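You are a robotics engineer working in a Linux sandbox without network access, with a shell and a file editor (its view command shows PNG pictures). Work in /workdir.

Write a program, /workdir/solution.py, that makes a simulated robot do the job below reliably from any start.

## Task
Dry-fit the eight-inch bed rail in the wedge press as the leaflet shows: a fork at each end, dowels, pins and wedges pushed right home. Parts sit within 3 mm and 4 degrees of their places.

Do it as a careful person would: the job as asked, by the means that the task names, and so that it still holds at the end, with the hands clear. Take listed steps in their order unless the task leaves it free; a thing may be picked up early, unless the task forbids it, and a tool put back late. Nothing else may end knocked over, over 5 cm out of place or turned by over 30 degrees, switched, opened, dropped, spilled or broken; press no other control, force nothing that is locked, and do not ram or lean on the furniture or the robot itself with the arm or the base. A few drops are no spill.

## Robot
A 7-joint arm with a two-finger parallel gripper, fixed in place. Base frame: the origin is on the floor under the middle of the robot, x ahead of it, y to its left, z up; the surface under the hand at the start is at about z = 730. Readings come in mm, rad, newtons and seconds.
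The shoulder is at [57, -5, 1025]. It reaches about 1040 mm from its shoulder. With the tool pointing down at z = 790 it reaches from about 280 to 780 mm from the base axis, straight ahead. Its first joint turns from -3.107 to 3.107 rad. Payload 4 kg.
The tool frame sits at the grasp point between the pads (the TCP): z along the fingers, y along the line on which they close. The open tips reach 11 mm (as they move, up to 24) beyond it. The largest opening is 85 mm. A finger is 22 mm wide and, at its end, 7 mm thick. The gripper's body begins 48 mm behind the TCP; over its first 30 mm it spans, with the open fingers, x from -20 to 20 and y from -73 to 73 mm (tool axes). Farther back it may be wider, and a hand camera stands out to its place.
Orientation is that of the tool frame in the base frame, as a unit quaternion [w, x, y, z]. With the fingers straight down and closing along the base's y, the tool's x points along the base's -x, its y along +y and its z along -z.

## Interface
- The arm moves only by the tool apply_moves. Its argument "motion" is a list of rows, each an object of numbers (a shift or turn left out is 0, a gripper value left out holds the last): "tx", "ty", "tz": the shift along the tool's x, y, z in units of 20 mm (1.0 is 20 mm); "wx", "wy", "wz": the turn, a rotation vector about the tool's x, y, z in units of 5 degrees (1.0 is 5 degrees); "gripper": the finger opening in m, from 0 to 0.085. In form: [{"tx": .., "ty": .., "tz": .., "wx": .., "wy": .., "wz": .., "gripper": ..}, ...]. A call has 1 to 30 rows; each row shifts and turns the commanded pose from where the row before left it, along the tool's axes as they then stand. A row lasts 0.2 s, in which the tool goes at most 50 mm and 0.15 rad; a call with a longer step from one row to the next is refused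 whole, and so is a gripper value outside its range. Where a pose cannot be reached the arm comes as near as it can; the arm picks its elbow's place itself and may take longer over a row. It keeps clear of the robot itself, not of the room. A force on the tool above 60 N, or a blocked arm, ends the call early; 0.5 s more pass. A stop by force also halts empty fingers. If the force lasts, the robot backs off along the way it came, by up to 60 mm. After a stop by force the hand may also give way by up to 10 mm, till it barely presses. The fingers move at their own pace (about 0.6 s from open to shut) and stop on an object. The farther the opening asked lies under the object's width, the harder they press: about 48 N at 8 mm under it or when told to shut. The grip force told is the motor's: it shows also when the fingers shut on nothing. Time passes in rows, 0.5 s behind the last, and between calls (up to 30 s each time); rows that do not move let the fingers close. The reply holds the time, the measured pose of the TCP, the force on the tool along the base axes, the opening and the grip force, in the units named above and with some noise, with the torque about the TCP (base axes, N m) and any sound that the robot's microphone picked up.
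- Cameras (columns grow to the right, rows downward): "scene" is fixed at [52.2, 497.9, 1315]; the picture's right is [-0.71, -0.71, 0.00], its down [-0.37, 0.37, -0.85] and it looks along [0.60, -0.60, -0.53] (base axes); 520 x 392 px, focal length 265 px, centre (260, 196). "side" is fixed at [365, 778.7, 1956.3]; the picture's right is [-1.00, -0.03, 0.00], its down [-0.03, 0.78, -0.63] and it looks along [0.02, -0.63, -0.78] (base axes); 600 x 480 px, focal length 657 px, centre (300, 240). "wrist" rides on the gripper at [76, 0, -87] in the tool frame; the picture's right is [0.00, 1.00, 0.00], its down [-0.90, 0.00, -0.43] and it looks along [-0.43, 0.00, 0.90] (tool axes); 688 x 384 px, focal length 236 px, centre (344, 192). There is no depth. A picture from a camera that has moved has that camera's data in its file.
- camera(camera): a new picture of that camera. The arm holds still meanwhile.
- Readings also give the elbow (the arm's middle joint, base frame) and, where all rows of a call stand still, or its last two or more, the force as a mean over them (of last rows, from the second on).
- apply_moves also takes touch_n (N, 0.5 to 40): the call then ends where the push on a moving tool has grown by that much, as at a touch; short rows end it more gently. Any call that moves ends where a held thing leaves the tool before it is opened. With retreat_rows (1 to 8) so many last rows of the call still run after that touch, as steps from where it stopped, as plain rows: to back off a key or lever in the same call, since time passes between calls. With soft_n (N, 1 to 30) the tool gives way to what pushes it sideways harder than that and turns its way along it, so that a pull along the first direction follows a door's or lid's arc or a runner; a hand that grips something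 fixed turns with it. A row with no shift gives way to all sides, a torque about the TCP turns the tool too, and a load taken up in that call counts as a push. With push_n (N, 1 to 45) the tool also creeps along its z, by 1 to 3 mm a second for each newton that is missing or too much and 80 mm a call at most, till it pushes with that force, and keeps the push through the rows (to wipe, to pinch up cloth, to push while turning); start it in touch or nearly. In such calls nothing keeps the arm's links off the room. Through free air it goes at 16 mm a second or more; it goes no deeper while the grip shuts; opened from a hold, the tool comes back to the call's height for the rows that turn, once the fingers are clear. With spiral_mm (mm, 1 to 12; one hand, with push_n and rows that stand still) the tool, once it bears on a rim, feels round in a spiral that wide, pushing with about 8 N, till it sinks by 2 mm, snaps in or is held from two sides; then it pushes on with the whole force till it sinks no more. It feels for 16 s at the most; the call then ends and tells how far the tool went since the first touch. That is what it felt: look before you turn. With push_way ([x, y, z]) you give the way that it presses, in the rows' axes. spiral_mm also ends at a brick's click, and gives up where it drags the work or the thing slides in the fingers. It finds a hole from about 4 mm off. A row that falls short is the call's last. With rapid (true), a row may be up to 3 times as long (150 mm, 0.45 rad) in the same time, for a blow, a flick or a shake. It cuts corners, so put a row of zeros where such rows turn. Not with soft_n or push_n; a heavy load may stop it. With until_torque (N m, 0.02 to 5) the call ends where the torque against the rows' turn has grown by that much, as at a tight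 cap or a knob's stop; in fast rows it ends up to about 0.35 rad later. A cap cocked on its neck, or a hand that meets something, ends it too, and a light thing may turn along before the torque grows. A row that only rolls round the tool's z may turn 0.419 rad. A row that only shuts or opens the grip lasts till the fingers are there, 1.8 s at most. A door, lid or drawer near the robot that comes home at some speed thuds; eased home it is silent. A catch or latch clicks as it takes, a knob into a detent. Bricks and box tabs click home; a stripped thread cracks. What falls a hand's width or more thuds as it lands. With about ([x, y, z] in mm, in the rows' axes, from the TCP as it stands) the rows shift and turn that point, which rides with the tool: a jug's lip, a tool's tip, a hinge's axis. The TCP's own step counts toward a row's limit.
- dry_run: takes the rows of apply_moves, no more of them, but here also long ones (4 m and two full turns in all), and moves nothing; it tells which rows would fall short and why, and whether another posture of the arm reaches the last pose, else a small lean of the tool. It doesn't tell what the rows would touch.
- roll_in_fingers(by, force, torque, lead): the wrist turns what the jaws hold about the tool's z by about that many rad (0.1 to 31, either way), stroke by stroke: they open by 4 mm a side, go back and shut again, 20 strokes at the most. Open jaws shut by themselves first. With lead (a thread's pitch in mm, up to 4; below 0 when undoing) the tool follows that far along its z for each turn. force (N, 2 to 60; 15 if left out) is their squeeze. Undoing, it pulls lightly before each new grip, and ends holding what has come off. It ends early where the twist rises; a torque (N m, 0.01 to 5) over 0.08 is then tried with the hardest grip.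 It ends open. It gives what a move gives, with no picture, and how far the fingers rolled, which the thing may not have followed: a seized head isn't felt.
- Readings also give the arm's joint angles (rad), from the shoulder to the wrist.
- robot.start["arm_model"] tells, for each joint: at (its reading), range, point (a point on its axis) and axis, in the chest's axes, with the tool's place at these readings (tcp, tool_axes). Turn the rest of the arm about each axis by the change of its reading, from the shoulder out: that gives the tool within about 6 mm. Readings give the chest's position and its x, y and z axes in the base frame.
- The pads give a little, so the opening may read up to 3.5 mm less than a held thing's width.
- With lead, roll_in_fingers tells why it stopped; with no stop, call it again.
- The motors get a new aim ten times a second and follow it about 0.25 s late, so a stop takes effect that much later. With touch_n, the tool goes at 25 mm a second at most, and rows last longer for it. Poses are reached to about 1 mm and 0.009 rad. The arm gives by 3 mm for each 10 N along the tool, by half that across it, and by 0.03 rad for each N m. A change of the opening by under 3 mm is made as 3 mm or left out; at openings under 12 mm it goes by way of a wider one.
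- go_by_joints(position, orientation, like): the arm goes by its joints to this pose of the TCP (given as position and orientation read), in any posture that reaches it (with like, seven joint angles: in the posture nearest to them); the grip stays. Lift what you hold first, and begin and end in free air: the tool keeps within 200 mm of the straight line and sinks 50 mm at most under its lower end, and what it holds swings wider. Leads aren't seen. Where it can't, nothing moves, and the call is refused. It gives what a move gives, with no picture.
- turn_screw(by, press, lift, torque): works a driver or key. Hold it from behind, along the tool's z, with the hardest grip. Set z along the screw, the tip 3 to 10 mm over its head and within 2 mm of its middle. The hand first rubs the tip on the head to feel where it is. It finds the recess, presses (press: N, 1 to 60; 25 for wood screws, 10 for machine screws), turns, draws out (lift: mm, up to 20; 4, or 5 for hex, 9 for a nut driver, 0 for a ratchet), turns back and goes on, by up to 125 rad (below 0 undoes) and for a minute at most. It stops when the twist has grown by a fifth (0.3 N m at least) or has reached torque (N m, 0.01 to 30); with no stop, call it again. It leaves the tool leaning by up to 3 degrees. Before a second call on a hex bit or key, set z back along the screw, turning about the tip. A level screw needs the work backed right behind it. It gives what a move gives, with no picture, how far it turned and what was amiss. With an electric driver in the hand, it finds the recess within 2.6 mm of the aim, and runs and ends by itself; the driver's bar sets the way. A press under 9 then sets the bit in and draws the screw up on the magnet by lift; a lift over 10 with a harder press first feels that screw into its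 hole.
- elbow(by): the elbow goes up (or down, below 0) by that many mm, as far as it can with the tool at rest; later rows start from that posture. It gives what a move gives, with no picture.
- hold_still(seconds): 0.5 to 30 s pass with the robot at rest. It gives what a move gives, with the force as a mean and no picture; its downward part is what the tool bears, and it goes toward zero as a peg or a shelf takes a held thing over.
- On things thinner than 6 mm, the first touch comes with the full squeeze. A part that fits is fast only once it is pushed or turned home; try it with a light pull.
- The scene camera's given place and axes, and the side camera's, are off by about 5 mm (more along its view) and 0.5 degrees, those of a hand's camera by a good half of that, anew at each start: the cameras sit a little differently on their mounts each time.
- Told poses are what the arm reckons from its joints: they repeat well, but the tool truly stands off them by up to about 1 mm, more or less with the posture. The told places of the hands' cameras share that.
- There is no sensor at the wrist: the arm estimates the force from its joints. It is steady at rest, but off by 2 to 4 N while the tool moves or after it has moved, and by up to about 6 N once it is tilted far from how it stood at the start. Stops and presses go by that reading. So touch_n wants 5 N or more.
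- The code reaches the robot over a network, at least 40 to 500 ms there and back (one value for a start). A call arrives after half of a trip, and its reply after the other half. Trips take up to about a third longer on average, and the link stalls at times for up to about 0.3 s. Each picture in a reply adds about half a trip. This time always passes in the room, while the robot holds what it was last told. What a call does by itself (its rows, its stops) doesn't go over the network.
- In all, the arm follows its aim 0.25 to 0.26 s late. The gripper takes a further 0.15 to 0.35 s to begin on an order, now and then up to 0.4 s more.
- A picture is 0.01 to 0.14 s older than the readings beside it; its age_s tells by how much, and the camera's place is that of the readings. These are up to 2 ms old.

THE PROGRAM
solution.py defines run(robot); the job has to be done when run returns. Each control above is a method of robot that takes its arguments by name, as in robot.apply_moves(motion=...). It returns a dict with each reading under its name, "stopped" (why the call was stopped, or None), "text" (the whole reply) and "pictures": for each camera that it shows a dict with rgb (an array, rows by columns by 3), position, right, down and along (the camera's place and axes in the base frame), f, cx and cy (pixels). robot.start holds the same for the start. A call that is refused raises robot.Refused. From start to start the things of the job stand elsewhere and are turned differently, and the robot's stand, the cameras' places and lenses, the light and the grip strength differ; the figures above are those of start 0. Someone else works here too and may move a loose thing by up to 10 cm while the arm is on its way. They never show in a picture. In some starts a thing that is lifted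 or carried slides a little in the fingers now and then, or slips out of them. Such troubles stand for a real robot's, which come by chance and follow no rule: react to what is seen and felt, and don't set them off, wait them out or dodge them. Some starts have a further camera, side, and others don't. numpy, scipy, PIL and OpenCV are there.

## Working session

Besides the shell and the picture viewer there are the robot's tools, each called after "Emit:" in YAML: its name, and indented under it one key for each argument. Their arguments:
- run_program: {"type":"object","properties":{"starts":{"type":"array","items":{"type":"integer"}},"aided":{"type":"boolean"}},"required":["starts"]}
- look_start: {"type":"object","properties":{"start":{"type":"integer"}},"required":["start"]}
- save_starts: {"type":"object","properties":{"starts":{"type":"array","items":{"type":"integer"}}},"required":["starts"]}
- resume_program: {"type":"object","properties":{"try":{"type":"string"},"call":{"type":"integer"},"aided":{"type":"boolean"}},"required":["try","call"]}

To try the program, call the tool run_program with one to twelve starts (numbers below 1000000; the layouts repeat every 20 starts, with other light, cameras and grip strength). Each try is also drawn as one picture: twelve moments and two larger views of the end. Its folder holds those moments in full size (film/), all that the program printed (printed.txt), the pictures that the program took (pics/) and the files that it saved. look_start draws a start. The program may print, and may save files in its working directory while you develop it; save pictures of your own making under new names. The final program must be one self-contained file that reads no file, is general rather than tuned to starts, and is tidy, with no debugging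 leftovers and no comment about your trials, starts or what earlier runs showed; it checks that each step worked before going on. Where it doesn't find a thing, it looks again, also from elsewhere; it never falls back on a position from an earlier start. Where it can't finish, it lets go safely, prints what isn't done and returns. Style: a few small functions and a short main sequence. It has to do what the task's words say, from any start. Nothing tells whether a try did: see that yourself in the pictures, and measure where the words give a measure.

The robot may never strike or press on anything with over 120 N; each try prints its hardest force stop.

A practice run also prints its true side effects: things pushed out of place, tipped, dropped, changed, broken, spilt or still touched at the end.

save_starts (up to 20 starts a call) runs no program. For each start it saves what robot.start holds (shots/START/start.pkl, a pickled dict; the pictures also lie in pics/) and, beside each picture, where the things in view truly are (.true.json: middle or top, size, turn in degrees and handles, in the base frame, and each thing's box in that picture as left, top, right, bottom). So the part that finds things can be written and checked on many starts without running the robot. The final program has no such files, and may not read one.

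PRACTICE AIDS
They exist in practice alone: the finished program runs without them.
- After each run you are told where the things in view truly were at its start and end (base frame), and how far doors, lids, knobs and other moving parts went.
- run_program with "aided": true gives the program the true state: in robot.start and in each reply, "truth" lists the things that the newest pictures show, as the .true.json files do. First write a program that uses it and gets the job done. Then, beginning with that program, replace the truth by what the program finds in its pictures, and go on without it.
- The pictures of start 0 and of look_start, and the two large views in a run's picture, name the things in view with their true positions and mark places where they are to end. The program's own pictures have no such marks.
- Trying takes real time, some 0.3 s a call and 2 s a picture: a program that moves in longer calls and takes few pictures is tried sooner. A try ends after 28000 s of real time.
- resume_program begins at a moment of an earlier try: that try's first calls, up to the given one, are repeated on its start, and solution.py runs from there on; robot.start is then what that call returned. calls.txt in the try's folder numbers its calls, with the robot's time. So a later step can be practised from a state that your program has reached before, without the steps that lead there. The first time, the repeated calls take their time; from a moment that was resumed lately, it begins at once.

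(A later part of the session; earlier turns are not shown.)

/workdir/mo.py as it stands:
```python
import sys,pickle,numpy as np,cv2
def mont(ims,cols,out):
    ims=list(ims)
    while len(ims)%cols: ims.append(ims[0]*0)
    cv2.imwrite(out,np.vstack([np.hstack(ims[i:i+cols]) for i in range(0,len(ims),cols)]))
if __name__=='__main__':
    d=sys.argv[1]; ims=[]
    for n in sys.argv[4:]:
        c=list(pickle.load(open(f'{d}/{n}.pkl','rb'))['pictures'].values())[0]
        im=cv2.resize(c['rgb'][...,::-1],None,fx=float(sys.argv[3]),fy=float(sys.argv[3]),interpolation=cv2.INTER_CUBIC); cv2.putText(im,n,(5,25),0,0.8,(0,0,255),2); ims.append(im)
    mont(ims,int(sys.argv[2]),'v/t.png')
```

```bash
cd /workdir; cat src/f_job.py
```

```text
# ---------------------------------------------------------------- the job

PECKS = ((0, 0), (0.9, 0), (-0.9, 0), (0, 1.2), (0, -1.2), (1.8, 0), (-1.8, 0))


class Lost(Trouble):
    """A part is not where it was seen last."""

    def __init__(self, part):
        super().__init__(f"the {part.name} is not where it was")
        self.part = part


class Seat:
    """Where a part belongs on its base.

    lead: the shifts from there that lead to it, the last one at its mouth.  short: how far from home
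    the fingers let go of it.  enough: how far from home it may be let go of, to be pushed home."""

    def __init__(self, kind, base, place, lead, turns=HALF_TURN, short=0, enough=4):
        self.kind, self.base, self.place, self.lead, self.turns = kind, base, place, np.array(lead, float), turns
        self.way, self.short, self.enough = -np.round(unit(self.lead[-1])), short, enough
        self.part, self.done = None, False

    def pose(self, away=(0, 0, 0)):
        return self.base.pose @ frame(away) @ self.place

    @property
    def direction(self):
        return self.base.pose[:3, :3] @ self.way

    def path(self):
        return [self.pose(away) for away in self.lead] + [self.pose(-self.short * self.way)]

    def offset(self, pose):
        """How a part at this pose stands off the seat, along and about the base's axes."""
        place = frame(self.place[:3, 3])
        return unframe(inv(self.base.pose @ place) @ pose @ inv(self.place) @ place)

    def left(self, pose):
        """How far a part at this pose has still to go in."""
        return -self.offset(pose)[:3] @ self.way


def make_seats(press, wide):
    """The seats in the order of the leaflet."""
    fork_z = BASE_TOP + WIDE + NARROW - FORK_SLOT
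    batten_z = fork_z + FORK_HEIGHT
    return (
        [Seat("wide board", press, shift(z=BASE_TOP), [(0, 66, 62), (0, 0, 62), (0, 0, 44)], enough=20)]
        + [Seat("dowel", wide, shift(x, 0, WIDE - 22), [(-np.sign(x) * 12, 0, 62), (0, 0, 28)], short=6, enough=10)
           for x in DOWEL_HOLES]
        + [Seat("narrow board", wide, shift(z=WIDE), [(0, 66, 42), (0, 0, 42), (0, 0, 28)], enough=12)]
        + [Seat("fork", press, shift(a * FORK_X, 0, fork_z), [(-a * 30, 0, 115), (0, 0, 96)], enough=20) for a in BOTH]
        + [Seat("batten", press, shift(z=batten_z), [(0, 0, 85), (0, 0, 66)], enough=12)]
        + [Seat("pin", press, frame((a * POST_X, POST_FRONT, PIN_Z), (0, 0, 90)), [(0, 100, 0), (0, 79, 0)], ROLLS, 0, 20)
           for a in BOTH]
        + [Seat("wedge", press, frame((a * POST_OUTER, 0, batten_z + BATTEN_HEIGHT), (0, 0, 90 - a * 90)),
                [(a * 78, 0, 16), (a * 72, 0, 2)], [np.eye(4)], 20, 28) for a in BOTH])


class Cell:
    """The robot with what it knows of the bench."""

    def __init__(self, robot):
        self.arm, self.parts = Arm(robot), make_parts()
        self.press, self.leaflet = Thing("press", PRESS, PINE), Thing("leaflet", LEAFLET)
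        self.block, self.cradle = Thing("dowel block", DOWEL_BLOCK, BEECH), Thing("pin cradle", PIN_CRADLE, BEECH)
        self.room = [Thing("robot", ROBOT_COLUMN, pose=np.eye(4))]
        self.sight = Sight([self.press, self.leaflet, self.block, self.cradle] + self.parts,
                           inv(self.arm.tool) @ camera_pose(robot.start["pictures"]["wrist"]))
        self.seats = make_seats(self.press, self.parts[0])
        self.held, self.surveyed = None, False

    def loose(self, kind):
        return [part for part in self.parts if part.name == kind and part.seat is None]

    def obstacles(self, *but):
        return [t for t in self.room + self.sight.things if t.pose is not None and t.grip is None and t not in but]

    def space(self):
        return Space(self.obstacles(), self.arm.opening, self.held)

    def look(self):
        """Take a picture, and learn from the press in it where the tool stands."""
        picture = self.arm.robot.camera(camera="wrist")["pictures"]["wrist"]
        told = camera_pose(picture) @ inv(self.sight.told_mount)
        view = View(picture, told, self.arm.opening)
        if self.surveyed:
            known = self.press.pose
            self.sight.refine(self.press, [view], np.repeat([0.4, 0.03], 3), (3, 2, 1.5))
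            self.arm.register(known @ inv(self.press.pose))
            self.press.pose = known
            view.tool = view.hand.pose = self.arm.offset @ told
        return view

    def travel(self, goal, floor=BENCH_Z + 170):
        self.arm.lift_elbow()
        self.arm.glide(*self.space().route(self.arm.aim, goal, floor))

    def views_from(self, poses):
        views = []
        for pose in poses:
            self.arm.glide(*arc(self.arm.aim, pose))
            views.append(self.look())
        return views

    def views_of(self, place, yaws, height):
        """Views of a place from those of these sides that the arm gets to, from this height over it or more."""
        for yaw in yaws:
            poses = (raised(tool_pose(place, yaw) @ shift(-40), z) for z in np.arange(place[2] + height, BENCH_Z + 440, 30))
            pose = next((pose for pose in poses if self.space().gap(pose) > 15), None)
            if pose is not None:
                self.travel(pose)
                yield self.look()

    def survey(self):
        """Find the press, calibrate the camera on it and find the other things round it."""
        sight, press = self.sight, self.press
        views = self.views_from([from_polar(angle, 380, BENCH_Z + 400, angle - 90, 15) for angle in (-80, -40, 0, 40)])
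        sight.balance(views)
        sight.search(press, views, shift(350, -150, BENCH_Z), (450, 600))
        if press.pose[:2, 1] @ (press.centre - SHOULDER)[:2] > 0:
            press.pose = press.pose @ spin(z=180)
        stands = [polar(press.pose @ tool_pose(place, yaw, tilt)) for place, yaw, tilt in (
            ((330, 40, 380), 0, 20), ((130, 0, 370), 0, 0), ((-130, 0, 370), 0, 0), ((0, 60, 370), -90, 0),
            ((130, 0, 370), 180, 0), ((-130, 0, 370), 180, 20), ((-380, 60, 350), 180, 10))]
        views += self.views_from([from_polar(angle, np.clip(r, 330, 560), *rest) for angle, r, *rest in stands])
        press.pose[2, 3] = BENCH_Z
        sight.refine(press, views, (10, 10, 0.03, 0.2, 0.2, 5), (10, 8, 6, 5, 4, 3, 2.5, 1.5, 1.5), (3, 0.4))
        sight.clarity = sight.merit(press, views)
        if sight.clarity < 0.5:
            raise Trouble("the press is not found")
        self.surveyed = True
        self.room += [Thing("bench", BENCH_AND_WALL, pose=press.pose), Thing("rack", RACK, pose=press.pose)]
        sight.best_of(self.leaflet, views, [press.pose @ shift(x, -80) for x in range(-520, -300, 12)])
        for thing in [self.block, self.cradle] + [part for part in self.parts if part.name != "dowel"]:
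            merit = sight.search(thing, views, press.pose @ shift(-50), (600, 300))
            print("  found", thing.name, round(merit, 2), unframe(inv(press.pose) @ thing.pose)) #D
            self.block.hides_others = self.cradle.hides_others = False
        for dowel, place in zip(self.loose("dowel"), DOWEL_SEATS):
            dowel.pose = self.block.pose @ frame(place)

    def confirm(self, part, view, ends=True):
        """Refit a part where it was seen last. The ends of a long one may be out of view."""
        before = part.pose
        self.sight.refine(part, [view], (10 if ends else 0.1, 10, 0.3, 0.03, 0.03, 10))
        merit = min(self.sight.merit(part, [view], axis) for axis in (None, 0 if ends and part.long else None))
        print("   sees", self.arm.robot.n, part.name, round(merit, 2), unframe(inv(before) @ part.pose)) #D
        if merit < 0.38:
            part.pose = before
            raise Lost(part)

    def find(self, part):
        """Look for a part that is not where it was seen last."""
        place = np.r_[part.centre[:2], BENCH_Z]
        self.travel(raised(self.arm.aim, BENCH_Z + 360, True))
        self.arm.set_fingers(85)
        part.pose = None
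        views = list(self.views_of(place, bearing(place) + np.array([100, 0, -100]), 330))
        merit = self.sight.search(part, views, frame(place), (170 + part.shape.radius,) * 2, part.rests + [shift(z=part.rise)])
        print("  find", part.name, round(merit, 2), part.pose is not None and unframe(inv(self.press.pose) @ part.pose)) #D
        if merit < 0.45:
            raise Trouble(f"the {part.name} is not found")

    def plan(self, seat):
        """Choose a part for the seat and a hold for it, or None."""
        parts = self.loose(seat.kind)
        plans = (best_hold(part, part.holds, seat, self.obstacles(part)) for part in parts)
        if len(parts) > 2:
            return next(filter(None, plans), None)
        return min(filter(None, plans), key=lambda plan: plan.cost, default=None)

    def spot(self, part, pose):
        """A seat for setting the part down at this pose."""
        mouth = 20 if part.name == "dowel" else 8
        return Seat(part.name, self.press, inv(self.press.pose) @ pose, [(0, 0, mouth + 32), (0, 0, mouth)], part.turns)

    def open_poses(self, part, rest):
        """Poses of the part in the open from where it is easily gripped, the nearest first."""
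        obstacles, parked = self.obstacles(part), copy.copy(part)
        if part.name == "dowel":
            poses = [self.block.pose @ frame(place) for place in DOWEL_SEATS]
        else:
            middle = apply(rest, part.shape.middle) * (1, 1, 0)
            poses = [self.press.pose @ frame((x, y, 0), (0, 0, yaw)) @ frame(-middle) @ rest
                     for x in range(-520, 400, 40) for y in range(-170, 180, 40) for yaw in range(0, 360, 45)]
        for parked.pose in sorted(poses, key=lambda pose: norm(apply(pose, part.shape.middle) - part.centre).round()):
            if part.name == "dowel":
                if all(parked.gap(other) > 5 for other in self.parts if other in obstacles):
                    yield parked.pose
            elif (all(parked.gap(thing) > 28 for thing in obstacles if thing.name != "bench")
                  and min(Space(obstacles, 85).gap(tool_pose(parked.centre + (0, 0, 45), heading(parked.pose[:3, 1]) + yaw))
                          for yaw in CROSSWISE) > 15):
                yield parked.pose

    def plan_parking(self, part):
        """Where to set down a part that is hemmed in or has fallen over, and how: upright, or else half way there."""
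        for rest in part.rests[:2]:
            for pose in itertools.islice(self.open_poses(part, rest), 12):
                spot = self.spot(part, pose)
                plan = best_hold(part, part.spare, spot, self.obstacles(part))
                if plan:
                    return spot, plan
        raise Trouble(f"the {part.name} can't be gripped")

    def take(self, plan):
        """Pick up a part."""
        arm, (_, part, part.pose, hold) = self.arm, plan
        print("  hold", part.name, round(plan.cost, 1), tool_angles(part.pose @ hold.tool), hold.opening) #D
        arm.set_fingers(hold.opening)
        near = part.pose @ hold.tool @ shift(z=-45)
        if part.long:
            sides = sorted(heading(part.pose[:3, 0]) + np.array(CROSSWISE), key=lambda yaw: abs(wrap(yaw - bearing(part.centre))))
            for view in itertools.islice(self.views_of(part.centre, sides, 180), 1):
                self.confirm(part, view)
        else:
            ways = (self.space().climb(near, max(near[2, 3] + 50, BENCH_Z + 170), margin) for margin in MARGINS)
            self.travel(next(filter(None, ways), [near])[-1])
            self.confirm(part, self.look())
        self.travel(part.pose @ hold.tool @ shift(z=-45), 0)
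        self.confirm(part, self.look(), not part.long)
        arm.move(part.pose @ hold.tool @ shift(z=-25), part.pose @ hold.tool, touch_n=10)
        if norm((arm.tool - part.pose @ hold.tool)[:3, 3]) < 3.5:
            arm.set_fingers(0)
        print("  shut", arm.opening, arm.reading["gripper_force"], arm.force) #D
        if not -4.5 < arm.opening - hold.width < 2:
            arm.set_fingers(hold.opening)
            arm.glide(arm.aim @ shift(z=-45))
            raise Lost(part)
        view = self.look()
        off = unframe(inv(view.tool) @ part.pose @ hold.tool)
        part.grip, part.hold, self.held = frame(off[:3] * (1, 0, 1), off[3:] * (0, 1, 0)) @ inv(hold.tool), hold, part
        self.sight.refine(part, [view], (part.play ** 0.5, 0.4, 1, 0.01, 0.7 * part.play, 0.1), (4, 2.5, 1.5, 1.5))
        arm.glide(shift(z=20) @ arm.aim, step=10)
        arm.glide(shift(z=25) @ arm.aim)
        self.check_grip()

    @property
    def slipped(self):
        return self.held is not None and self.arm.opening < self.held.hold.width - 4.5

    def check_grip(self):
        """See how the part sits in the fingers. Gives the view, and how far the part has moved in them."""
        part, before = self.held, self.held.grip
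        if self.slipped:
            raise Trouble(f"the {part.name} has slipped out")
        view = self.look()
        self.sight.refit_held(part, view)
        moved = norm(apply(part.grip, part.shape.corners) - apply(before, part.shape.corners), axis=1).max()
        print("   grip", self.arm.robot.n, part.name, round(moved, 1), unframe(inv(before @ part.pivot(view.tool)) @ part.grip @ part.pivot(view.tool)), self.arm.opening) #D
        if moved > 2.5: print("  SLID", self.arm.robot.n, part.name, round(moved, 1)) #D
        return view, moved

    def tool_at(self, seat, away=(0, 0, 0)):
        """The tool pose that has the held part this far from its seat."""
        return seat.pose(away) @ inv(self.held.grip)

    def bring(self, seat):
        """Carry the held part to the mouth of its seat."""
        arm = self.arm
        self.travel(self.tool_at(seat, seat.lead[0]))
        for away in seat.lead[1:]:
            self.check_grip()
            if not arm.move(self.tool_at(seat, away), touch_n=8):
                raise Trouble(f"the {seat.kind} met something on its way")
            arm.settle()

    def enter(self, seat):
        """Feel the held part into its seat, as far as it goes with ease."""
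        arm, part, mouth = self.arm, self.held, seat.lead[-1]
        across, depth = np.eye(3)[seat.way == 0][::-1], -mouth @ seat.way - 6
        for peck in PECKS:
            view, _ = self.check_grip()
            if seat.base is not self.press:
                self.sight.refine(seat.base, [view], (0.5, 0.4, 0.1, 0.05, 0.02, 0.05), (2.5, 1.5, 1.5))
            aside = peck @ across
            print("  mouth", seat.offset(view.tool @ part.grip) - np.r_[mouth, 0, 0, 0]) #D
            goal = self.tool_at(seat, (mouth * (seat.way == 0) + aside) / 2 - seat.short * seat.way)
            if arm.move(self.tool_at(seat, mouth + aside), self.tool_at(seat, mouth + aside + 12 * seat.way), step=1.5, touch_n=8):
                if not part.long or self.check_grip()[1] < 3.5:
                    arm.move(frame(2.5 * seat.direction) @ goal, touch_n=9)
            way_left = (goal - arm.tool)[:3, 3]
            left = seat.short + way_left @ seat.direction
            print("  in", seat.kind, peck, seat.offset(arm.tool @ part.grip), arm.force, str(arm.reading["stopped"])[:20]) #D
            if seat.short + 4 < left < depth - 8 + 4 * (not part.long) and norm(np.cross(way_left, seat.direction)) < 3:
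                short = arm.shove(goal, seat.direction, 4, 24)
                arm.move(frame(-short * seat.direction) @ goal)
                left = seat.short + short
            if left < seat.enough and not self.slipped:
                return
            arm.glide(self.tool_at(seat, mouth + aside))
        raise Trouble(f"the {seat.kind} doesn't go in")

    def release(self):
        part, self.held = self.held, None
        part.pose, part.grip = self.arm.tool @ part.grip, None
        return part

    def let_go(self):
        """Open the fingers and draw them clear of the part."""
        self.arm.set_fingers(self.held.hold.width + 8)
        part = self.release()
        self.arm.glide(next(tool for tool in (self.arm.aim @ shift(z=-back) for back in itertools.count(25, 5))
                            if part.gap(Thing("hand", gripper_shape(0), pose=tool)) > 4))

    def set_down(self, spot):
        self.bring(spot)
        self.enter(spot)
        self.let_go()

    def plan_poke(self, seat):
        """The best tool pose at which the shut fingers touch the back of the part when it is home."""
        back, way = apply(seat.pose(), seat.part.back), seat.direction
        along = way if seat.way[2] == 0 else self.press.pose[:3, 0]
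        space, pokes = Space(self.obstacles(seat.part), 0), []
        for side, tilt in itertools.product(BOTH, range(-25, 26, 5)):
            yaw, slope = heading(side * along), np.tan(np.radians(side * tilt))
            if seat.way[2]:
                poke = tool_pose(back, yaw, tilt) @ shift(z=-finger_reach(0) - 3 * abs(slope))
            else:
                poke = tool_pose(back + 15 * (way * min(0, slope) - (0, 0, 1)), yaw, tilt) @ shift(-11.3 * side, 0, -finger_reach(0))
            cost = space.cost([poke, frame(-(seat.enough + 6) * way) @ poke])
            pokes.append((cost + abs(tilt) + abs(tool_angles(poke) - tool_angles(self.arm.aim))[0] / 60, poke))
        return min(pokes, key=lambda choice: choice[0])[1]

    def press_home(self, seat):
        """Push the part in with the shut fingers. Tells whether they felt it stop at home."""
        arm, part, way = self.arm, seat.part, seat.direction
        poke, left = self.plan_poke(seat), seat.left(part.pose)
        arm.set_fingers(0)
        self.travel(frame(-(left + 7) * way) @ poke, 0)
        for _ in range(4):
            arm.move(frame(-(min(left, 6) + 1 if seat.kind == "wedge" else left + 1) * way) @ poke, step=5)
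            left = arm.shove(poke, way, 2.5, 50 if seat.way[2] else 24)
            arm.move(frame(-(max(left, 0) + 8) * way) @ poke)
            arm.settle()
            if left < 2.5:
                break
        arm.glide(shift(z=30) @ arm.aim)
        part.pose = frame(-max(left, 0) * way) @ seat.pose()
        return -4 < left < 2.5

    def inspect(self, seat):
        """See how the part stands off its seat."""
        part, before = seat.part, seat.part.pose
        sides = heading(self.press.pose[:3, 0]) + np.array([0, 180, -90])
        for view in itertools.chain([self.look()], self.views_of(part.centre, sides, 150)):
            self.sight.refine(part, [view], (0.5 if part.long else 5, 1, 0.4, 0.1, 0.3, 0.3))
            merit = self.sight.merit(part, [view])
            print("  seated", self.arm.robot.n, part.name, round(merit, 2), seat.offset(part.pose)) #D
            if merit > 0.45:
                return seat.offset(part.pose)
            part.pose = before
        raise Lost(part)

    def fetch(self, seat):
        """Take a part for the seat. One that can't be gripped for it is first set down in a better way."""
        plan = self.plan(seat)
        if plan is None:
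            part = self.loose(seat.kind)[0]
            spot, plan = self.plan_parking(part)
            print("  PARK", part.name, spot.place[:3, 3]) #D
            self.take(plan)
            self.set_down(spot)
            raise Lost(part)
        self.take(plan)

    def attempt(self, seat):
        """Do what is still to do for the seat. Tells whether its part is home."""
        if seat.part is None:
            if self.held is None:
                self.fetch(seat)
            self.bring(seat)
            self.enter(seat)
            seat.part, self.held.seat = self.held, seat
            self.let_go()
        pushed = seat.kind in ("dowel", "pin", "wedge")
        if (pushed or seat.left(seat.part.pose) > 2.5) and self.press_home(seat) and pushed:
            return True
        off = self.inspect(seat)
        if norm(off[:3] * (seat.way == 0) * (1, 1, 0)) > 2.3 and seat.kind == "fork":
            seat.part.seat, seat.part = None, None
        return seat.part is not None and not pushed and seat.left(seat.part.pose) < 2.5

    def complete(self, seat):
        for _ in range(6):
            try:
                if self.attempt(seat):
                    seat.done = True
                    if seat.kind != "wide board":
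                        seat.part.pose = seat.pose()
                    return
            except Lost as lost:
                print("  TROUBLE", self.arm.robot.n, lost) #D
                lost.part.seat = seat.part = None
                self.find(lost.part)
            except Trouble as trouble:
                print("  TROUBLE", self.arm.robot.n, trouble, self.arm.opening) #D
                if self.slipped:
                    self.find(self.release())
        raise Trouble(f"the {seat.kind} is not fitted")
```

Emit:
run_program:
  starts: [108,117,102,100]
  aided: true

```text
start 108: the program ran to its end; ended at 799 s after 476 calls; force stops 0; side effects: none; picture: runs/027_start108/film.png
truly, at the start (base frame, mm): wide cherry board middle [545.0, 246.0, 805.0], turned 0.0 degrees; narrow cherry board middle [545.0, 174.0, 773.0], turned 0.0 degrees; shouldered batten middle [381.0, -96.0, 741.0], turned -90.0 degrees; walnut fork middle [448.0, -551.0, 782.0], turned -108.0 degrees; steel pin middle [545.0, -393.0, 755.0], turned -90.0 degrees; red wedge middle [456.0, 62.0, 740.0], turned -101.0 degrees; walnut fork middle [569.0, -538.0, 782.0], turned -118.0 degrees; steel pin middle [545.0, -447.0, 755.0], turned -90.0 degrees; red wedge middle [460.0, -183.0, 740.0], turned -79.0 degrees; fluted dowel middle [398.0, -396.0, 756.0], turned -90.0 degrees; fluted dowel middle [398.0, -440.0, 756.0], turned -90.0 degrees; fluted dowel middle [398.0, -484.0, 756.0], turned -90.0 degrees; fluted dowel middle [442.0, -396.0, 756.0], turned -90.0 degrees; fluted dowel middle [442.0, -440.0, 756.0], turned -90.0 degrees; fluted dowel middle [442.0, -484.0, 756.0], turned -90.0 degrees
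truly, at the end (base frame, mm): wide cherry board middle [567.0, -114.0, 815.0], turned -90.0 degrees; narrow cherry board middle [567.0, -114.0, 916.0], turned -90.0 degrees; shouldered batten middle [568.0, -115.0, 976.0], turned -90.0 degrees; walnut fork middle [567.0, 12.0, 913.0], turned -90.0 degrees; steel pin middle [560.0, 58.0, 1003.0], turned -90.0 degrees; red wedge middle [566.0, 53.0, 997.0], turned 90.0 degrees; walnut fork middle [567.0, -244.0, 913.0], turned -90.0 degrees; steel pin middle [560.0, -288.0, 1003.0], turned 90.0 degrees; red wedge middle [567.0, -283.0, 997.0], turned -90.0 degrees; fluted dowel middle [567.0, -234.0, 881.0], turned 60.0 degrees; fluted dowel middle [567.0, -186.0, 881.0], turned -30.0 degrees; fluted dowel middle [567.0, -138.0, 881.0], turned -91.0 degrees; fluted dowel middle [567.0, 6.0, 881.0], turned -60.0 degrees; fluted dowel middle [567.0, -42.0, 881.0], turned -149.0 degrees; fluted dowel middle [567.0, -90.0, 881.0], turned -91.0 degrees; rail leaflet middle [739.0, -545.0, 863.0], turned -90.0 degrees

start 117: the program ran to its end; ended at 950 s after 497 calls; force stops 0; side effects: none; picture: runs/027_start117/film.png
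truly, at the start (base frame, mm): wide cherry board middle [595.0, -247.0, 805.0], turned -45.0 degrees; narrow cherry board middle [544.0, -298.0, 773.0], turned -45.0 degrees; shouldered batten middle [242.0, -391.0, 741.0], turned -131.0 degrees; walnut fork middle [-8.0, -782.0, 782.0], turned -126.0 degrees; steel pin middle [143.0, -699.0, 755.0], turned -135.0 degrees; red wedge middle [372.0, -366.0, 740.0], turned 46.0 degrees; walnut fork middle [97.0, -808.0, 782.0], turned -125.0 degrees; steel pin middle [105.0, -736.0, 755.0], turned -135.0 degrees; red wedge middle [236.0, -494.0, 740.0], turned -138.0 degrees; fluted dowel middle [37.0, -597.0, 756.0], turned -135.0 degrees; fluted dowel middle [6.0, -628.0, 756.0], turned -135.0 degrees; fluted dowel middle [-25.0, -659.0, 756.0], turned -135.0 degrees; fluted dowel middle [68.0, -628.0, 756.0], turned -135.0 degrees; fluted dowel middle [37.0, -659.0, 756.0], turned -135.0 degrees; fluted dowel middle [6.0, -690.0, 756.0], turned -135.0 degrees
truly, at the end (base frame, mm): wide cherry board middle [355.0, -518.0, 815.0], turned -135.0 degrees; narrow cherry board middle [355.0, -518.0, 916.0], turned -135.0 degrees; shouldered batten middle [355.0, -518.0, 976.0], turned -135.0 degrees; walnut fork middle [447.0, -426.0, 913.0], turned 45.0 degrees; steel pin middle [472.0, -391.0, 1003.0], turned -135.0 degrees; red wedge middle [236.0, -636.0, 997.0], turned -135.0 degrees; walnut fork middle [265.0, -608.0, 913.0], turned -135.0 degrees; steel pin middle [229.0, -635.0, 1003.0], turned -135.0 degrees; red wedge middle [474.0, -399.0, 997.0], turned 45.0 degrees; fluted dowel middle [270.0, -603.0, 881.0], turned 17.0 degrees; fluted dowel middle [304.0, -569.0, 881.0], turned -76.0 degrees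; fluted dowel middle [338.0, -535.0, 881.0], turned -134.0 degrees; fluted dowel middle [440.0, -433.0, 881.0], turned -105.0 degrees; fluted dowel middle [406.0, -467.0, 881.0], turned 164.0 degrees; fluted dowel middle [372.0, -501.0, 881.0], turned -135.0 degrees; rail leaflet middle [173.0, -943.0, 863.0], turned -135.0 degrees

start 102: the program ran to its end; ended at 785 s after 451 calls; force stops 0; side effects: none; picture: runs/027_start102/film.png
truly, at the start (base frame, mm): wide cherry board middle [701.0, -70.0, 805.0], turned -45.0 degrees; narrow cherry board middle [650.0, -121.0, 773.0], turned -45.0 degrees; shouldered batten middle [349.0, -193.0, 741.0], turned -135.0 degrees; walnut fork middle [106.0, -602.0, 782.0], turned -115.0 degrees; steel pin middle [249.0, -522.0, 755.0], turned -135.0 degrees; red wedge middle [463.0, -169.0, 740.0], turned 25.0 degrees; walnut fork middle [176.0, -664.0, 782.0], turned -133.0 degrees; steel pin middle [211.0, -560.0, 755.0], turned -135.0 degrees; red wedge middle [277.0, -351.0, 740.0], turned -140.0 degrees; fluted dowel middle [143.0, -420.0, 756.0], turned -135.0 degrees; fluted dowel middle [112.0, -451.0, 756.0], turned -135.0 degrees; fluted dowel middle [81.0, -482.0, 756.0], turned -135.0 degrees; fluted dowel middle [174.0, -451.0, 756.0], turned -135.0 degrees; fluted dowel middle [143.0, -482.0, 756.0], turned -135.0 degrees; fluted dowel middle [112.0, -513.0, 756.0], turned -135.0 degrees
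truly, at the end (base frame, mm): wide cherry board middle [462.0, -340.0, 815.0], turned 45.0 degrees; narrow cherry board middle [462.0, -340.0, 916.0], turned 45.0 degrees; shouldered batten middle [349.0, -193.0, 741.0], turned -135.0 degrees; walnut fork middle [552.0, -249.0, 913.0], turned 45.0 degrees; steel pin middle [249.0, -522.0, 755.0], turned -135.0 degrees; red wedge middle [463.0, -169.0, 740.0], turned 25.0 degrees; walnut fork middle [370.0, -433.0, 913.0], turned -135.0 degrees; steel pin middle [211.0, -560.0, 755.0], turned -135.0 degrees; red wedge middle [277.0, -351.0, 740.0], turned -140.0 degrees; fluted dowel middle [377.0, -425.0, 881.0], turned -16.0 degrees; fluted dowel middle [411.0, -391.0, 881.0], turned -76.0 degrees; fluted dowel middle [479.0, -323.0, 881.0], turned -45.0 degrees; fluted dowel middle [546.0, -255.0, 881.0], turned -105.0 degrees; fluted dowel middle [513.0, -289.0, 881.0], turned 164.0 degrees; fluted dowel middle [445.0, -357.0, 881.0], turned -45.0 degrees; rail leaflet middle [278.0, -764.0, 863.0], turned -135.0 degrees
GAVE UP the fork is not fitted

start 100: the program ran to its end; ended at 828 s after 475 calls; force stops 0; side effects: none; picture: runs/027_start100/film.png
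truly, at the start (base frame, mm): wide cherry board middle [445.0, 296.0, 805.0], turned 0.0 degrees; narrow cherry board middle [445.0, 224.0, 773.0], turned 0.0 degrees; shouldered batten middle [268.0, -85.0, 741.0], turned -90.0 degrees; walnut fork middle [396.0, -468.0, 782.0], turned 128.0 degrees; steel pin middle [445.0, -344.0, 755.0], turned -90.0 degrees; red wedge middle [371.0, -20.0, 740.0], turned 98.0 degrees; walnut fork middle [484.0, -497.0, 782.0], turned -67.0 degrees; steel pin middle [445.0, -397.0, 755.0], turned -90.0 degrees; red wedge middle [361.0, -191.0, 740.0], turned -109.0 degrees; fluted dowel middle [298.0, -346.0, 756.0], turned -90.0 degrees; fluted dowel middle [298.0, -390.0, 756.0], turned -90.0 degrees; fluted dowel middle [298.0, -434.0, 756.0], turned -90.0 degrees; fluted dowel middle [342.0, -346.0, 756.0], turned -90.0 degrees; fluted dowel middle [342.0, -390.0, 756.0], turned -90.0 degrees; fluted dowel middle [342.0, -434.0, 756.0], turned -90.0 degrees
truly, at the end (base frame, mm): wide cherry board middle [467.0, -66.0, 815.0], turned -90.0 degrees; narrow cherry board middle [467.0, -67.0, 916.0], turned -90.0 degrees; shouldered batten middle [467.0, -65.0, 976.0], turned -90.0 degrees; walnut fork middle [467.0, 66.0, 913.0], turned -90.0 degrees; steel pin middle [460.0, 108.0, 1003.0], turned 90.0 degrees; red wedge middle [468.0, -233.0, 997.0], turned -90.0 degrees; walnut fork middle [467.0, -194.0, 913.0], turned -90.0 degrees; steel pin middle [461.0, -238.0, 1003.0], turned -90.0 degrees; red wedge middle [467.0, 103.0, 997.0], turned 90.0 degrees; fluted dowel middle [467.0, -186.0, 881.0], turned 61.0 degrees; fluted dowel middle [467.0, -138.0, 881.0], turned -30.0 degrees; fluted dowel middle [467.0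, -90.0, 881.0], turned -50.0 degrees; fluted dowel middle [467.0, 6.0, 881.0], turned -150.0 degrees; rail leaflet middle [641.0, -476.0, 863.0], turned -91.0 degrees
```

```bash
cd /workdir; cat lg.sh; grep -n "seated\|TROUBLE\|GAVE\|==" runs/027_start102/log.txt | tail -40; tail -60 runs/027_start102/log.txt
```

```text
# compact log: lg.sh rundir
grep -E "^  (press|in |seated|TROUBLE|find|SLID|PARK)|^GAVE|Error|Traceback|TRUE" $1/log.txt | sed 's/  */ /g; s/\[ /[/g' | awk '/^ press/{printf "%s%s ", $2,($3=="False"?"!":""); next} /^ in /{sub(/\] \[.*/,"]"); printf "%s ", $0; next} /TRUE/{k=$4 $5 $6 $7; if(!(k in S)){S[k]=1; print}; next} {print}' | cut -c1-${2:-330}
12:== 0 call 22 t=37.8 cpu=31
53:  seated 63 wide board 1.05 [ 0.02  0.06  0.03  0.02  0.2  -0.03]
54:== 1 call 63 t=136.3 cpu=37
75:== 2 call 97 t=195.0 cpu=43
98:== 3 call 132 t=256.3 cpu=50
127:== 4 call 174 t=318.4 cpu=53
150:== 5 call 209 t=374.4 cpu=57
173:== 6 call 244 t=431.9 cpu=62
198:== 7 call 283 t=490.0 cpu=66
215:  seated 307 narrow board 0.99 [-0.29  0.05 -0.29  0.06 -0.14  0.  ]
216:== 8 call 307 t=532.4 cpu=69
231:  seated 330 fork 0.81 [ 0.51  0.59 -2.14 -0.03  0.07 -0.3 ]
232:== 9 call 330 t=580.5 cpu=72
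245:  seated 351 fork 0.91 [ 0.2  -2.62 -1.77 -0.04  0.2   0.17]
259:  seated 371 fork 0.9 [ 0.69 -2.93 -2.54  0.05 -0.14  0.01]
275:  seated 391 fork 0.94 [ 0.2  -2.79 -2.62 -0.06 -0.14  0.15]
291:  seated 411 fork 0.92 [ 0.24 -2.68 -2.66 -0.01 -0.13  0.33]
306:  seated 431 fork 0.93 [-0.16 -2.68 -1.83 -0.   -0.06  0.16]
320:  seated 451 fork 0.9 [ 0.19  3.24 -2.74 -0.07  0.14 -0.22]
321:GAVE UP 451 the fork is not fitted
322:== x call 451 t=785.1 cpu=91
   TRUE off 376 fork [-3.54  0.94  2.77] -135.0 0 [861.0, 965.0]
   sees 376 fork 0.74 [ 0.54  1.02  0.03 -0.   -0.   -0.21]
  shut 46.0 50.1 [-2.2  0.   0.6]
   TRUE off 379 fork [-2.19 -2.17  2.73] -135.0 1 [861.0, 966.0]
   true held 382 fork [ 3.04  0.68 -2.31] tilt 1
   grip 382 fork 0.3 [ 0.01 -0.27 -0.06  0.   -0.   -0.01] 46.0
   true held 384 fork [ 2.29  0.53 -1.75] tilt 1
   grip 384 fork 0.3 [ 0.   -0.25  0.05 -0.   -0.   -0.  ] 46.0
   true held 386 fork [ 2.74 -0.3  -2.73] tilt 1
   grip 386 fork 0.2 [ 0.   -0.22  0.   -0.   -0.   -0.  ] 46.0
  mouth [-0.2   0.12 -0.51 -0.08 -0.12 -0.03]
  in fork (0, 0) [-0.35 -0.13 -1.54 -0.07 -0.06  0.1 ] [-0.3  3.1  0.3] None
  seated 391 fork 0.94 [ 0.2  -2.79 -2.62 -0.06 -0.14  0.15]
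  hold fork 1.6 [-134.78   -0.23    0.04] 60
   TRUE off 394 fork [-3.   -0.67  2.83] -135.0 0 [861.0, 965.0]
   sees 394 fork 0.78 [-0.86 -0.95 -0.03 -0.    0.   -0.5 ]
   TRUE off 396 fork [-3.07  0.6   2.86] -135.0 0 [861.0, 965.0]
   sees 396 fork 0.83 [ 0.77  0.21  0.01  0.   -0.    0.52]
  shut 46.0 49.5 [-0.8  0.2  0.2]
   true held 402 fork [ 2.72  1.22 -2.37] tilt 1
   grip 402 fork 0.3 [ 0.01 -0.26 -0.09  0.    0.   -0.01] 46.0
   true held 404 fork [ 2.89  1.04 -2.34] tilt 1
   grip 404 fork 0.2 [ 0.   -0.18  0.04 -0.   -0.   -0.01] 46.0
   true held 406 fork [ 2.55  0.5  -2.29] tilt 1
   grip 406 fork 0.3 [ 0.01 -0.3   0.01 -0.   -0.   -0.01] 46.0
  mouth [ 0.3   0.07 -0.05 -0.12 -0.11 -0.19]
  in fork (0, 0) [-0.02 -0.53 -1.82 -0.   -0.08 -0.18] [ 0.7  0.1 -1.7] None
   TRUE off 411 fork [-2.51 -2.09  3.03] -134.0 0 [861.0, 965.0]
  seated 411 fork 0.92 [ 0.24 -2.68 -2.66 -0.01 -0.13  0.33]
  hold fork 1.6 [-134.61   -0.23   -0.02] 60
   TRUE off 414 fork [-4.   -0.74  2.87] -134.0 0 [861.0, 965.0]
   sees 414 fork 0.81 [-0.66  1.45  0.02  0.    0.    1.04]
   TRUE off 416 fork [-2.51 -1.3   2.85] -134.0 0 [861.0, 965.0]
   sees 416 fork 0.88 [ 0.45 -0.79  0.01 -0.   -0.   -0.63]
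  shut 46.0 49.8 [-1.   2.3 -1.5]
   true held 422 fork [ 2.97  0.9  -1.94] tilt 1
   grip 422 fork 0.3 [ 0.01 -0.27 -0.13  0.    0.   -0.02] 46.0
   true held 424 fork [ 2.71  1.07 -2.18] tilt 1
   grip 424 fork 0.1 [ 0.   -0.13  0.06 -0.   -0.   -0.01] 46.0
   true held 426 fork [ 2.63  0.13 -1.7 ] tilt 1
   grip 426 fork 0.4 [ 0.   -0.35  0.01 -0.   -0.   -0.01] 46.0
  mouth [-0.5   0.02 -0.47  0.14  0.07 -0.26]
  in fork (0, 0) [ 0.71 -1.02 -1.92 -0.   -0.06  0.19] [0.4 3.  0.9] None
  seated 431 fork 0.93 [-0.16 -2.68 -1.83 -0.   -0.06  0.16]
  hold fork 1.6 [-134.78   -0.15   -0.02] 60
   sees 434 fork 0.92 [-0.58  1.11 -0.03  0.    0.    0.82]
   sees 436 fork 0.87 [ 0.52 -0.57  0.01 -0.    0.   -0.55]
  shut 46.4 49.2 [3.1 2.8 1.2]
   true held 442 fork [ 2.23  0.25 -1.32] tilt 1
   grip 442 fork 0.3 [-0.   -0.31 -0.04  0.   -0.   -0.01] 46.0
   true held 444 fork [ 2.05  1.13 -1.76] tilt 1
   grip 444 fork 0.3 [-0.   -0.33  0.05 -0.   -0.01  0.  ] 46.0
   true held 446 fork [ 1.37  0.1  -1.69] tilt 1
   grip 446 fork 0.1 [ 0.   -0.13  0.04 -0.   -0.   -0.  ] 46.0
  mouth [-0.25 -0.53 -0.43 -0.25 -0.02 -0.33]
  in fork (0, 0) [-0.46 -0.49 -1.08 -0.07  0.13 -0.16] [0.5 1.5 3.7] None
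   TRUE off 451 fork [-0.38 -2.59  3.09] -135.0 0 [861.0, 965.0]
  seated 451 fork 0.9 [ 0.19  3.24 -2.74 -0.07  0.14 -0.22]
GAVE UP 451 the fork is not fitted
== x call 451 t=785.1 cpu=91
```

```bash
cd /workdir; cat sh.py; sed -n 216,262p runs/027_start102/log.txt; ls runs/027_start102/look_03[0-5]*
```

```text
# usage: sh.py run scale cols crop(x0,y0,x1,y1) n...
import glob,pickle,sys
for f in sorted(glob.glob('/workdir/src/*.py')): exec(open(f).read())
exec(open('/workdir/dev.py').read())
from mo import mont
print=builtins.print
class R: Refused=Exception; start=dict(position=(0,0,0),orientation=(1,0,0,0),pictures={'wrist':dict(position=(0,0,0),right=(1,0,0),down=(0,1,0),along=(0,0,1))})
def get(run,n):
    p,tool,d=pickle.load(open(glob.glob(f'/workdir/runs/{run}/look_{int(n):04d}.pkl')[0],'rb')); c=Cell(Tap(R)); restore(c,d); return c,View(p,tool,c.arm.opening),p
def draw(c,v,p,sc,crop,dots=True):
    im=cv2.resize(p['rgb'][...,::-1],None,fx=sc,fy=sc,interpolation=cv2.INTER_CUBIC); si=c.sight
    for t in si.things:
        if t.pose is None or not dots: continue
        for q in v.pixels(apply(si.in_camera(t,v),t.shape.points[si.visible_edges(t,v)])): cv2.circle(im,tuple((((q+.5)*sc-.5)*16).astype(int)),9,(0,255,0) if t.grip is None else (255,0,255),-1,cv2.LINE_AA,4)
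    return im[int(crop[1]*sc):int(crop[3]*sc),int(crop[0]*sc):int(crop[2]*sc)].copy()
if __name__=='__main__':
    ims=[]
    for n in sys.argv[5:]:
        im=draw(*get(sys.argv[1],n.rstrip('r')),float(sys.argv[2]),eval(sys.argv[4]),n[-1]!='r'); cv2.putText(im,n,(5,25),0,0.8,(0,0,255),2); ims.append(im)
    mont(ims,int(sys.argv[3]),'/workdir/v/t.png')
== 8 call 307 t=532.4 cpu=69
  hold fork 1.0 [-115.35   -0.1     0.  ] 60
   sees 311 fork 0.95 [ 0.21 -0.36 -0.08  0.   -0.   -0.17]
  ELBOW 311 53.25596865354907 [-1.304, 0.815, 0.431, 1.063, -0.321, 1.325, -0.323]
   -> 27.808769128293587 [-1.382, 0.799, 0.251, 1.059, -0.188, 1.306, -0.403]
   sees 314 fork 0.93 [-0.31 -0.1  -0.15  0.   -0.   -0.08]
  shut 46.0 49.5 [0.7 0.9 1.3]
   true held 320 fork [ 1.45  0.32 -0.94] tilt 0
   grip 320 fork 0.1 [ 0.   -0.03 -0.05  0.   -0.    0.01] 46.0
   true held 323 fork [ 0.05  0.56 -0.68] tilt 0
   grip 323 fork 0.1 [-0.01  0.05  0.06 -0.   -0.01  0.03] 46.0
   true held 325 fork [-0.23  0.46 -1.09] tilt 0
   grip 325 fork 0.0 [-0.01  0.01  0.02 -0.   -0.    0.02] 46.0
  mouth [ 0.85  0.7  -0.29  0.13 -0.2   0.23]
  in fork (0, 0) [ 0.33 -0.67 -0.7  -0.03 -0.05  0.18] [1.7 0.8 3.2] None
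  seated 330 fork 0.81 [ 0.51  0.59 -2.14 -0.03  0.07 -0.3 ]
== 9 call 330 t=580.5 cpu=72
  hold fork 1.4 [-133.26   -0.09   -0.03] 60
   sees 334 fork 0.86 [-0.63  0.27 -0.09 -0.    0.    0.05]
   sees 336 fork 0.93 [ 0.25 -0.11 -0.17 -0.    0.    0.26]
  shut 46.0 49.4 [1.4 1.4 1.7]
   true held 342 fork [ 1.37 -0.15 -1.76] tilt 0
   grip 342 fork 0.1 [-0.01 -0.03  0.1  -0.   -0.01 -0.  ] 46.0
   true held 344 fork [ 1.16 -0.22 -0.33] tilt 0
   grip 344 fork 1.0 [-0.02  0.01 -0.19  0.   -0.63 -0.  ] 46.0
   true held 346 fork [ 1.   -0.51 -1.4 ] tilt 1
   grip 346 fork 0.0 [-0.01 -0.03 -0.01  0.   -0.    0.  ] 46.0
  mouth [-0.05 -0.44  0.81  0.05  0.14  0.13]
  in fork (0, 0) [-0.4  -0.47 -0.54 -0.08 -0.02  0.11] [-0.1  3.3  2.6] None
  seated 351 fork 0.91 [ 0.2  -2.62 -1.77 -0.04  0.2   0.17]
  hold fork 1.6 [-134.77    0.1     0.01] 60
   sees 354 fork 0.8 [-0.6  -1.06 -0.06 -0.    0.   -0.12]
   TRUE off 356 fork [-3.45  1.19  2.03] -135.0 0 [861.0, 965.0]
   sees 356 fork 0.8 [ 0.71  0.36 -0.02 -0.    0.    0.55]
  shut 46.0 49.2 [-0.2  0.3 -0.3]
   true held 362 fork [ 2.41  0.44 -1.48] tilt 1
   grip 362 fork 0.4 [ 0.01 -0.32 -0.15 -0.    0.   -0.02] 46.0
   true held 364 fork [ 1.67  0.87 -1.66] tilt 1
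   grip 364 fork 0.3 [ 0.01 -0.29 -0.01 -0.   -0.01 -0.01] 46.0
   true held 366 fork [ 1.33  0.19 -1.78] tilt 1
   grip 366 fork 0.2 [ 0.   -0.18  0.02 -0.   -0.   -0.01] 46.0
  mouth [-0.46 -0.44 -0.54 -0.1   0.15 -0.2 ]
  in fork (0, 0) [-0.46 -0.8  -1.5  -0.13  0.24 -0.18] [-0.9  2.4  4.6] None
  seated 371 fork 0.9 [ 0.69 -2.93 -2.54  0.05 -0.14  0.01]
  hold fork 1.6 [-134.93   -0.24   -0.08] 60
   TRUE off 374 fork [-3.52  0.17  2.75] -135.0 0 [861.0, 965.0]
   sees 374 fork 0.75 [-0.53 -0.56 -0.01  0.    0.    0.15]
runs/027_start102/look_0301.pkl
runs/027_start102/look_0303.pkl
runs/027_start102/look_0307.pkl
runs/027_start102/look_0311.pkl
runs/027_start102/look_0314.pkl
runs/027_start102/look_0317.pkl
runs/027_start102/look_0320.pkl
runs/027_start102/look_0323.pkl
runs/027_start102/look_0325.pkl
runs/027_start102/look_0330.pkl
runs/027_start102/look_0334.pkl
runs/027_start102/look_0336.pkl
runs/027_start102/look_0339.pkl
runs/027_start102/look_0342.pkl
runs/027_start102/look_0344.pkl
runs/027_start102/look_0346.pkl
runs/027_start102/look_0351.pkl
runs/027_start102/look_0354.pkl
runs/027_start102/look_0356.pkl
runs/027_start102/look_0359.pkl
```

```bash
cd /workdir; python sh.py 027_start102 2.2 2 170,60,520,384 330 351 351r 356
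```

```text
(no output)
```

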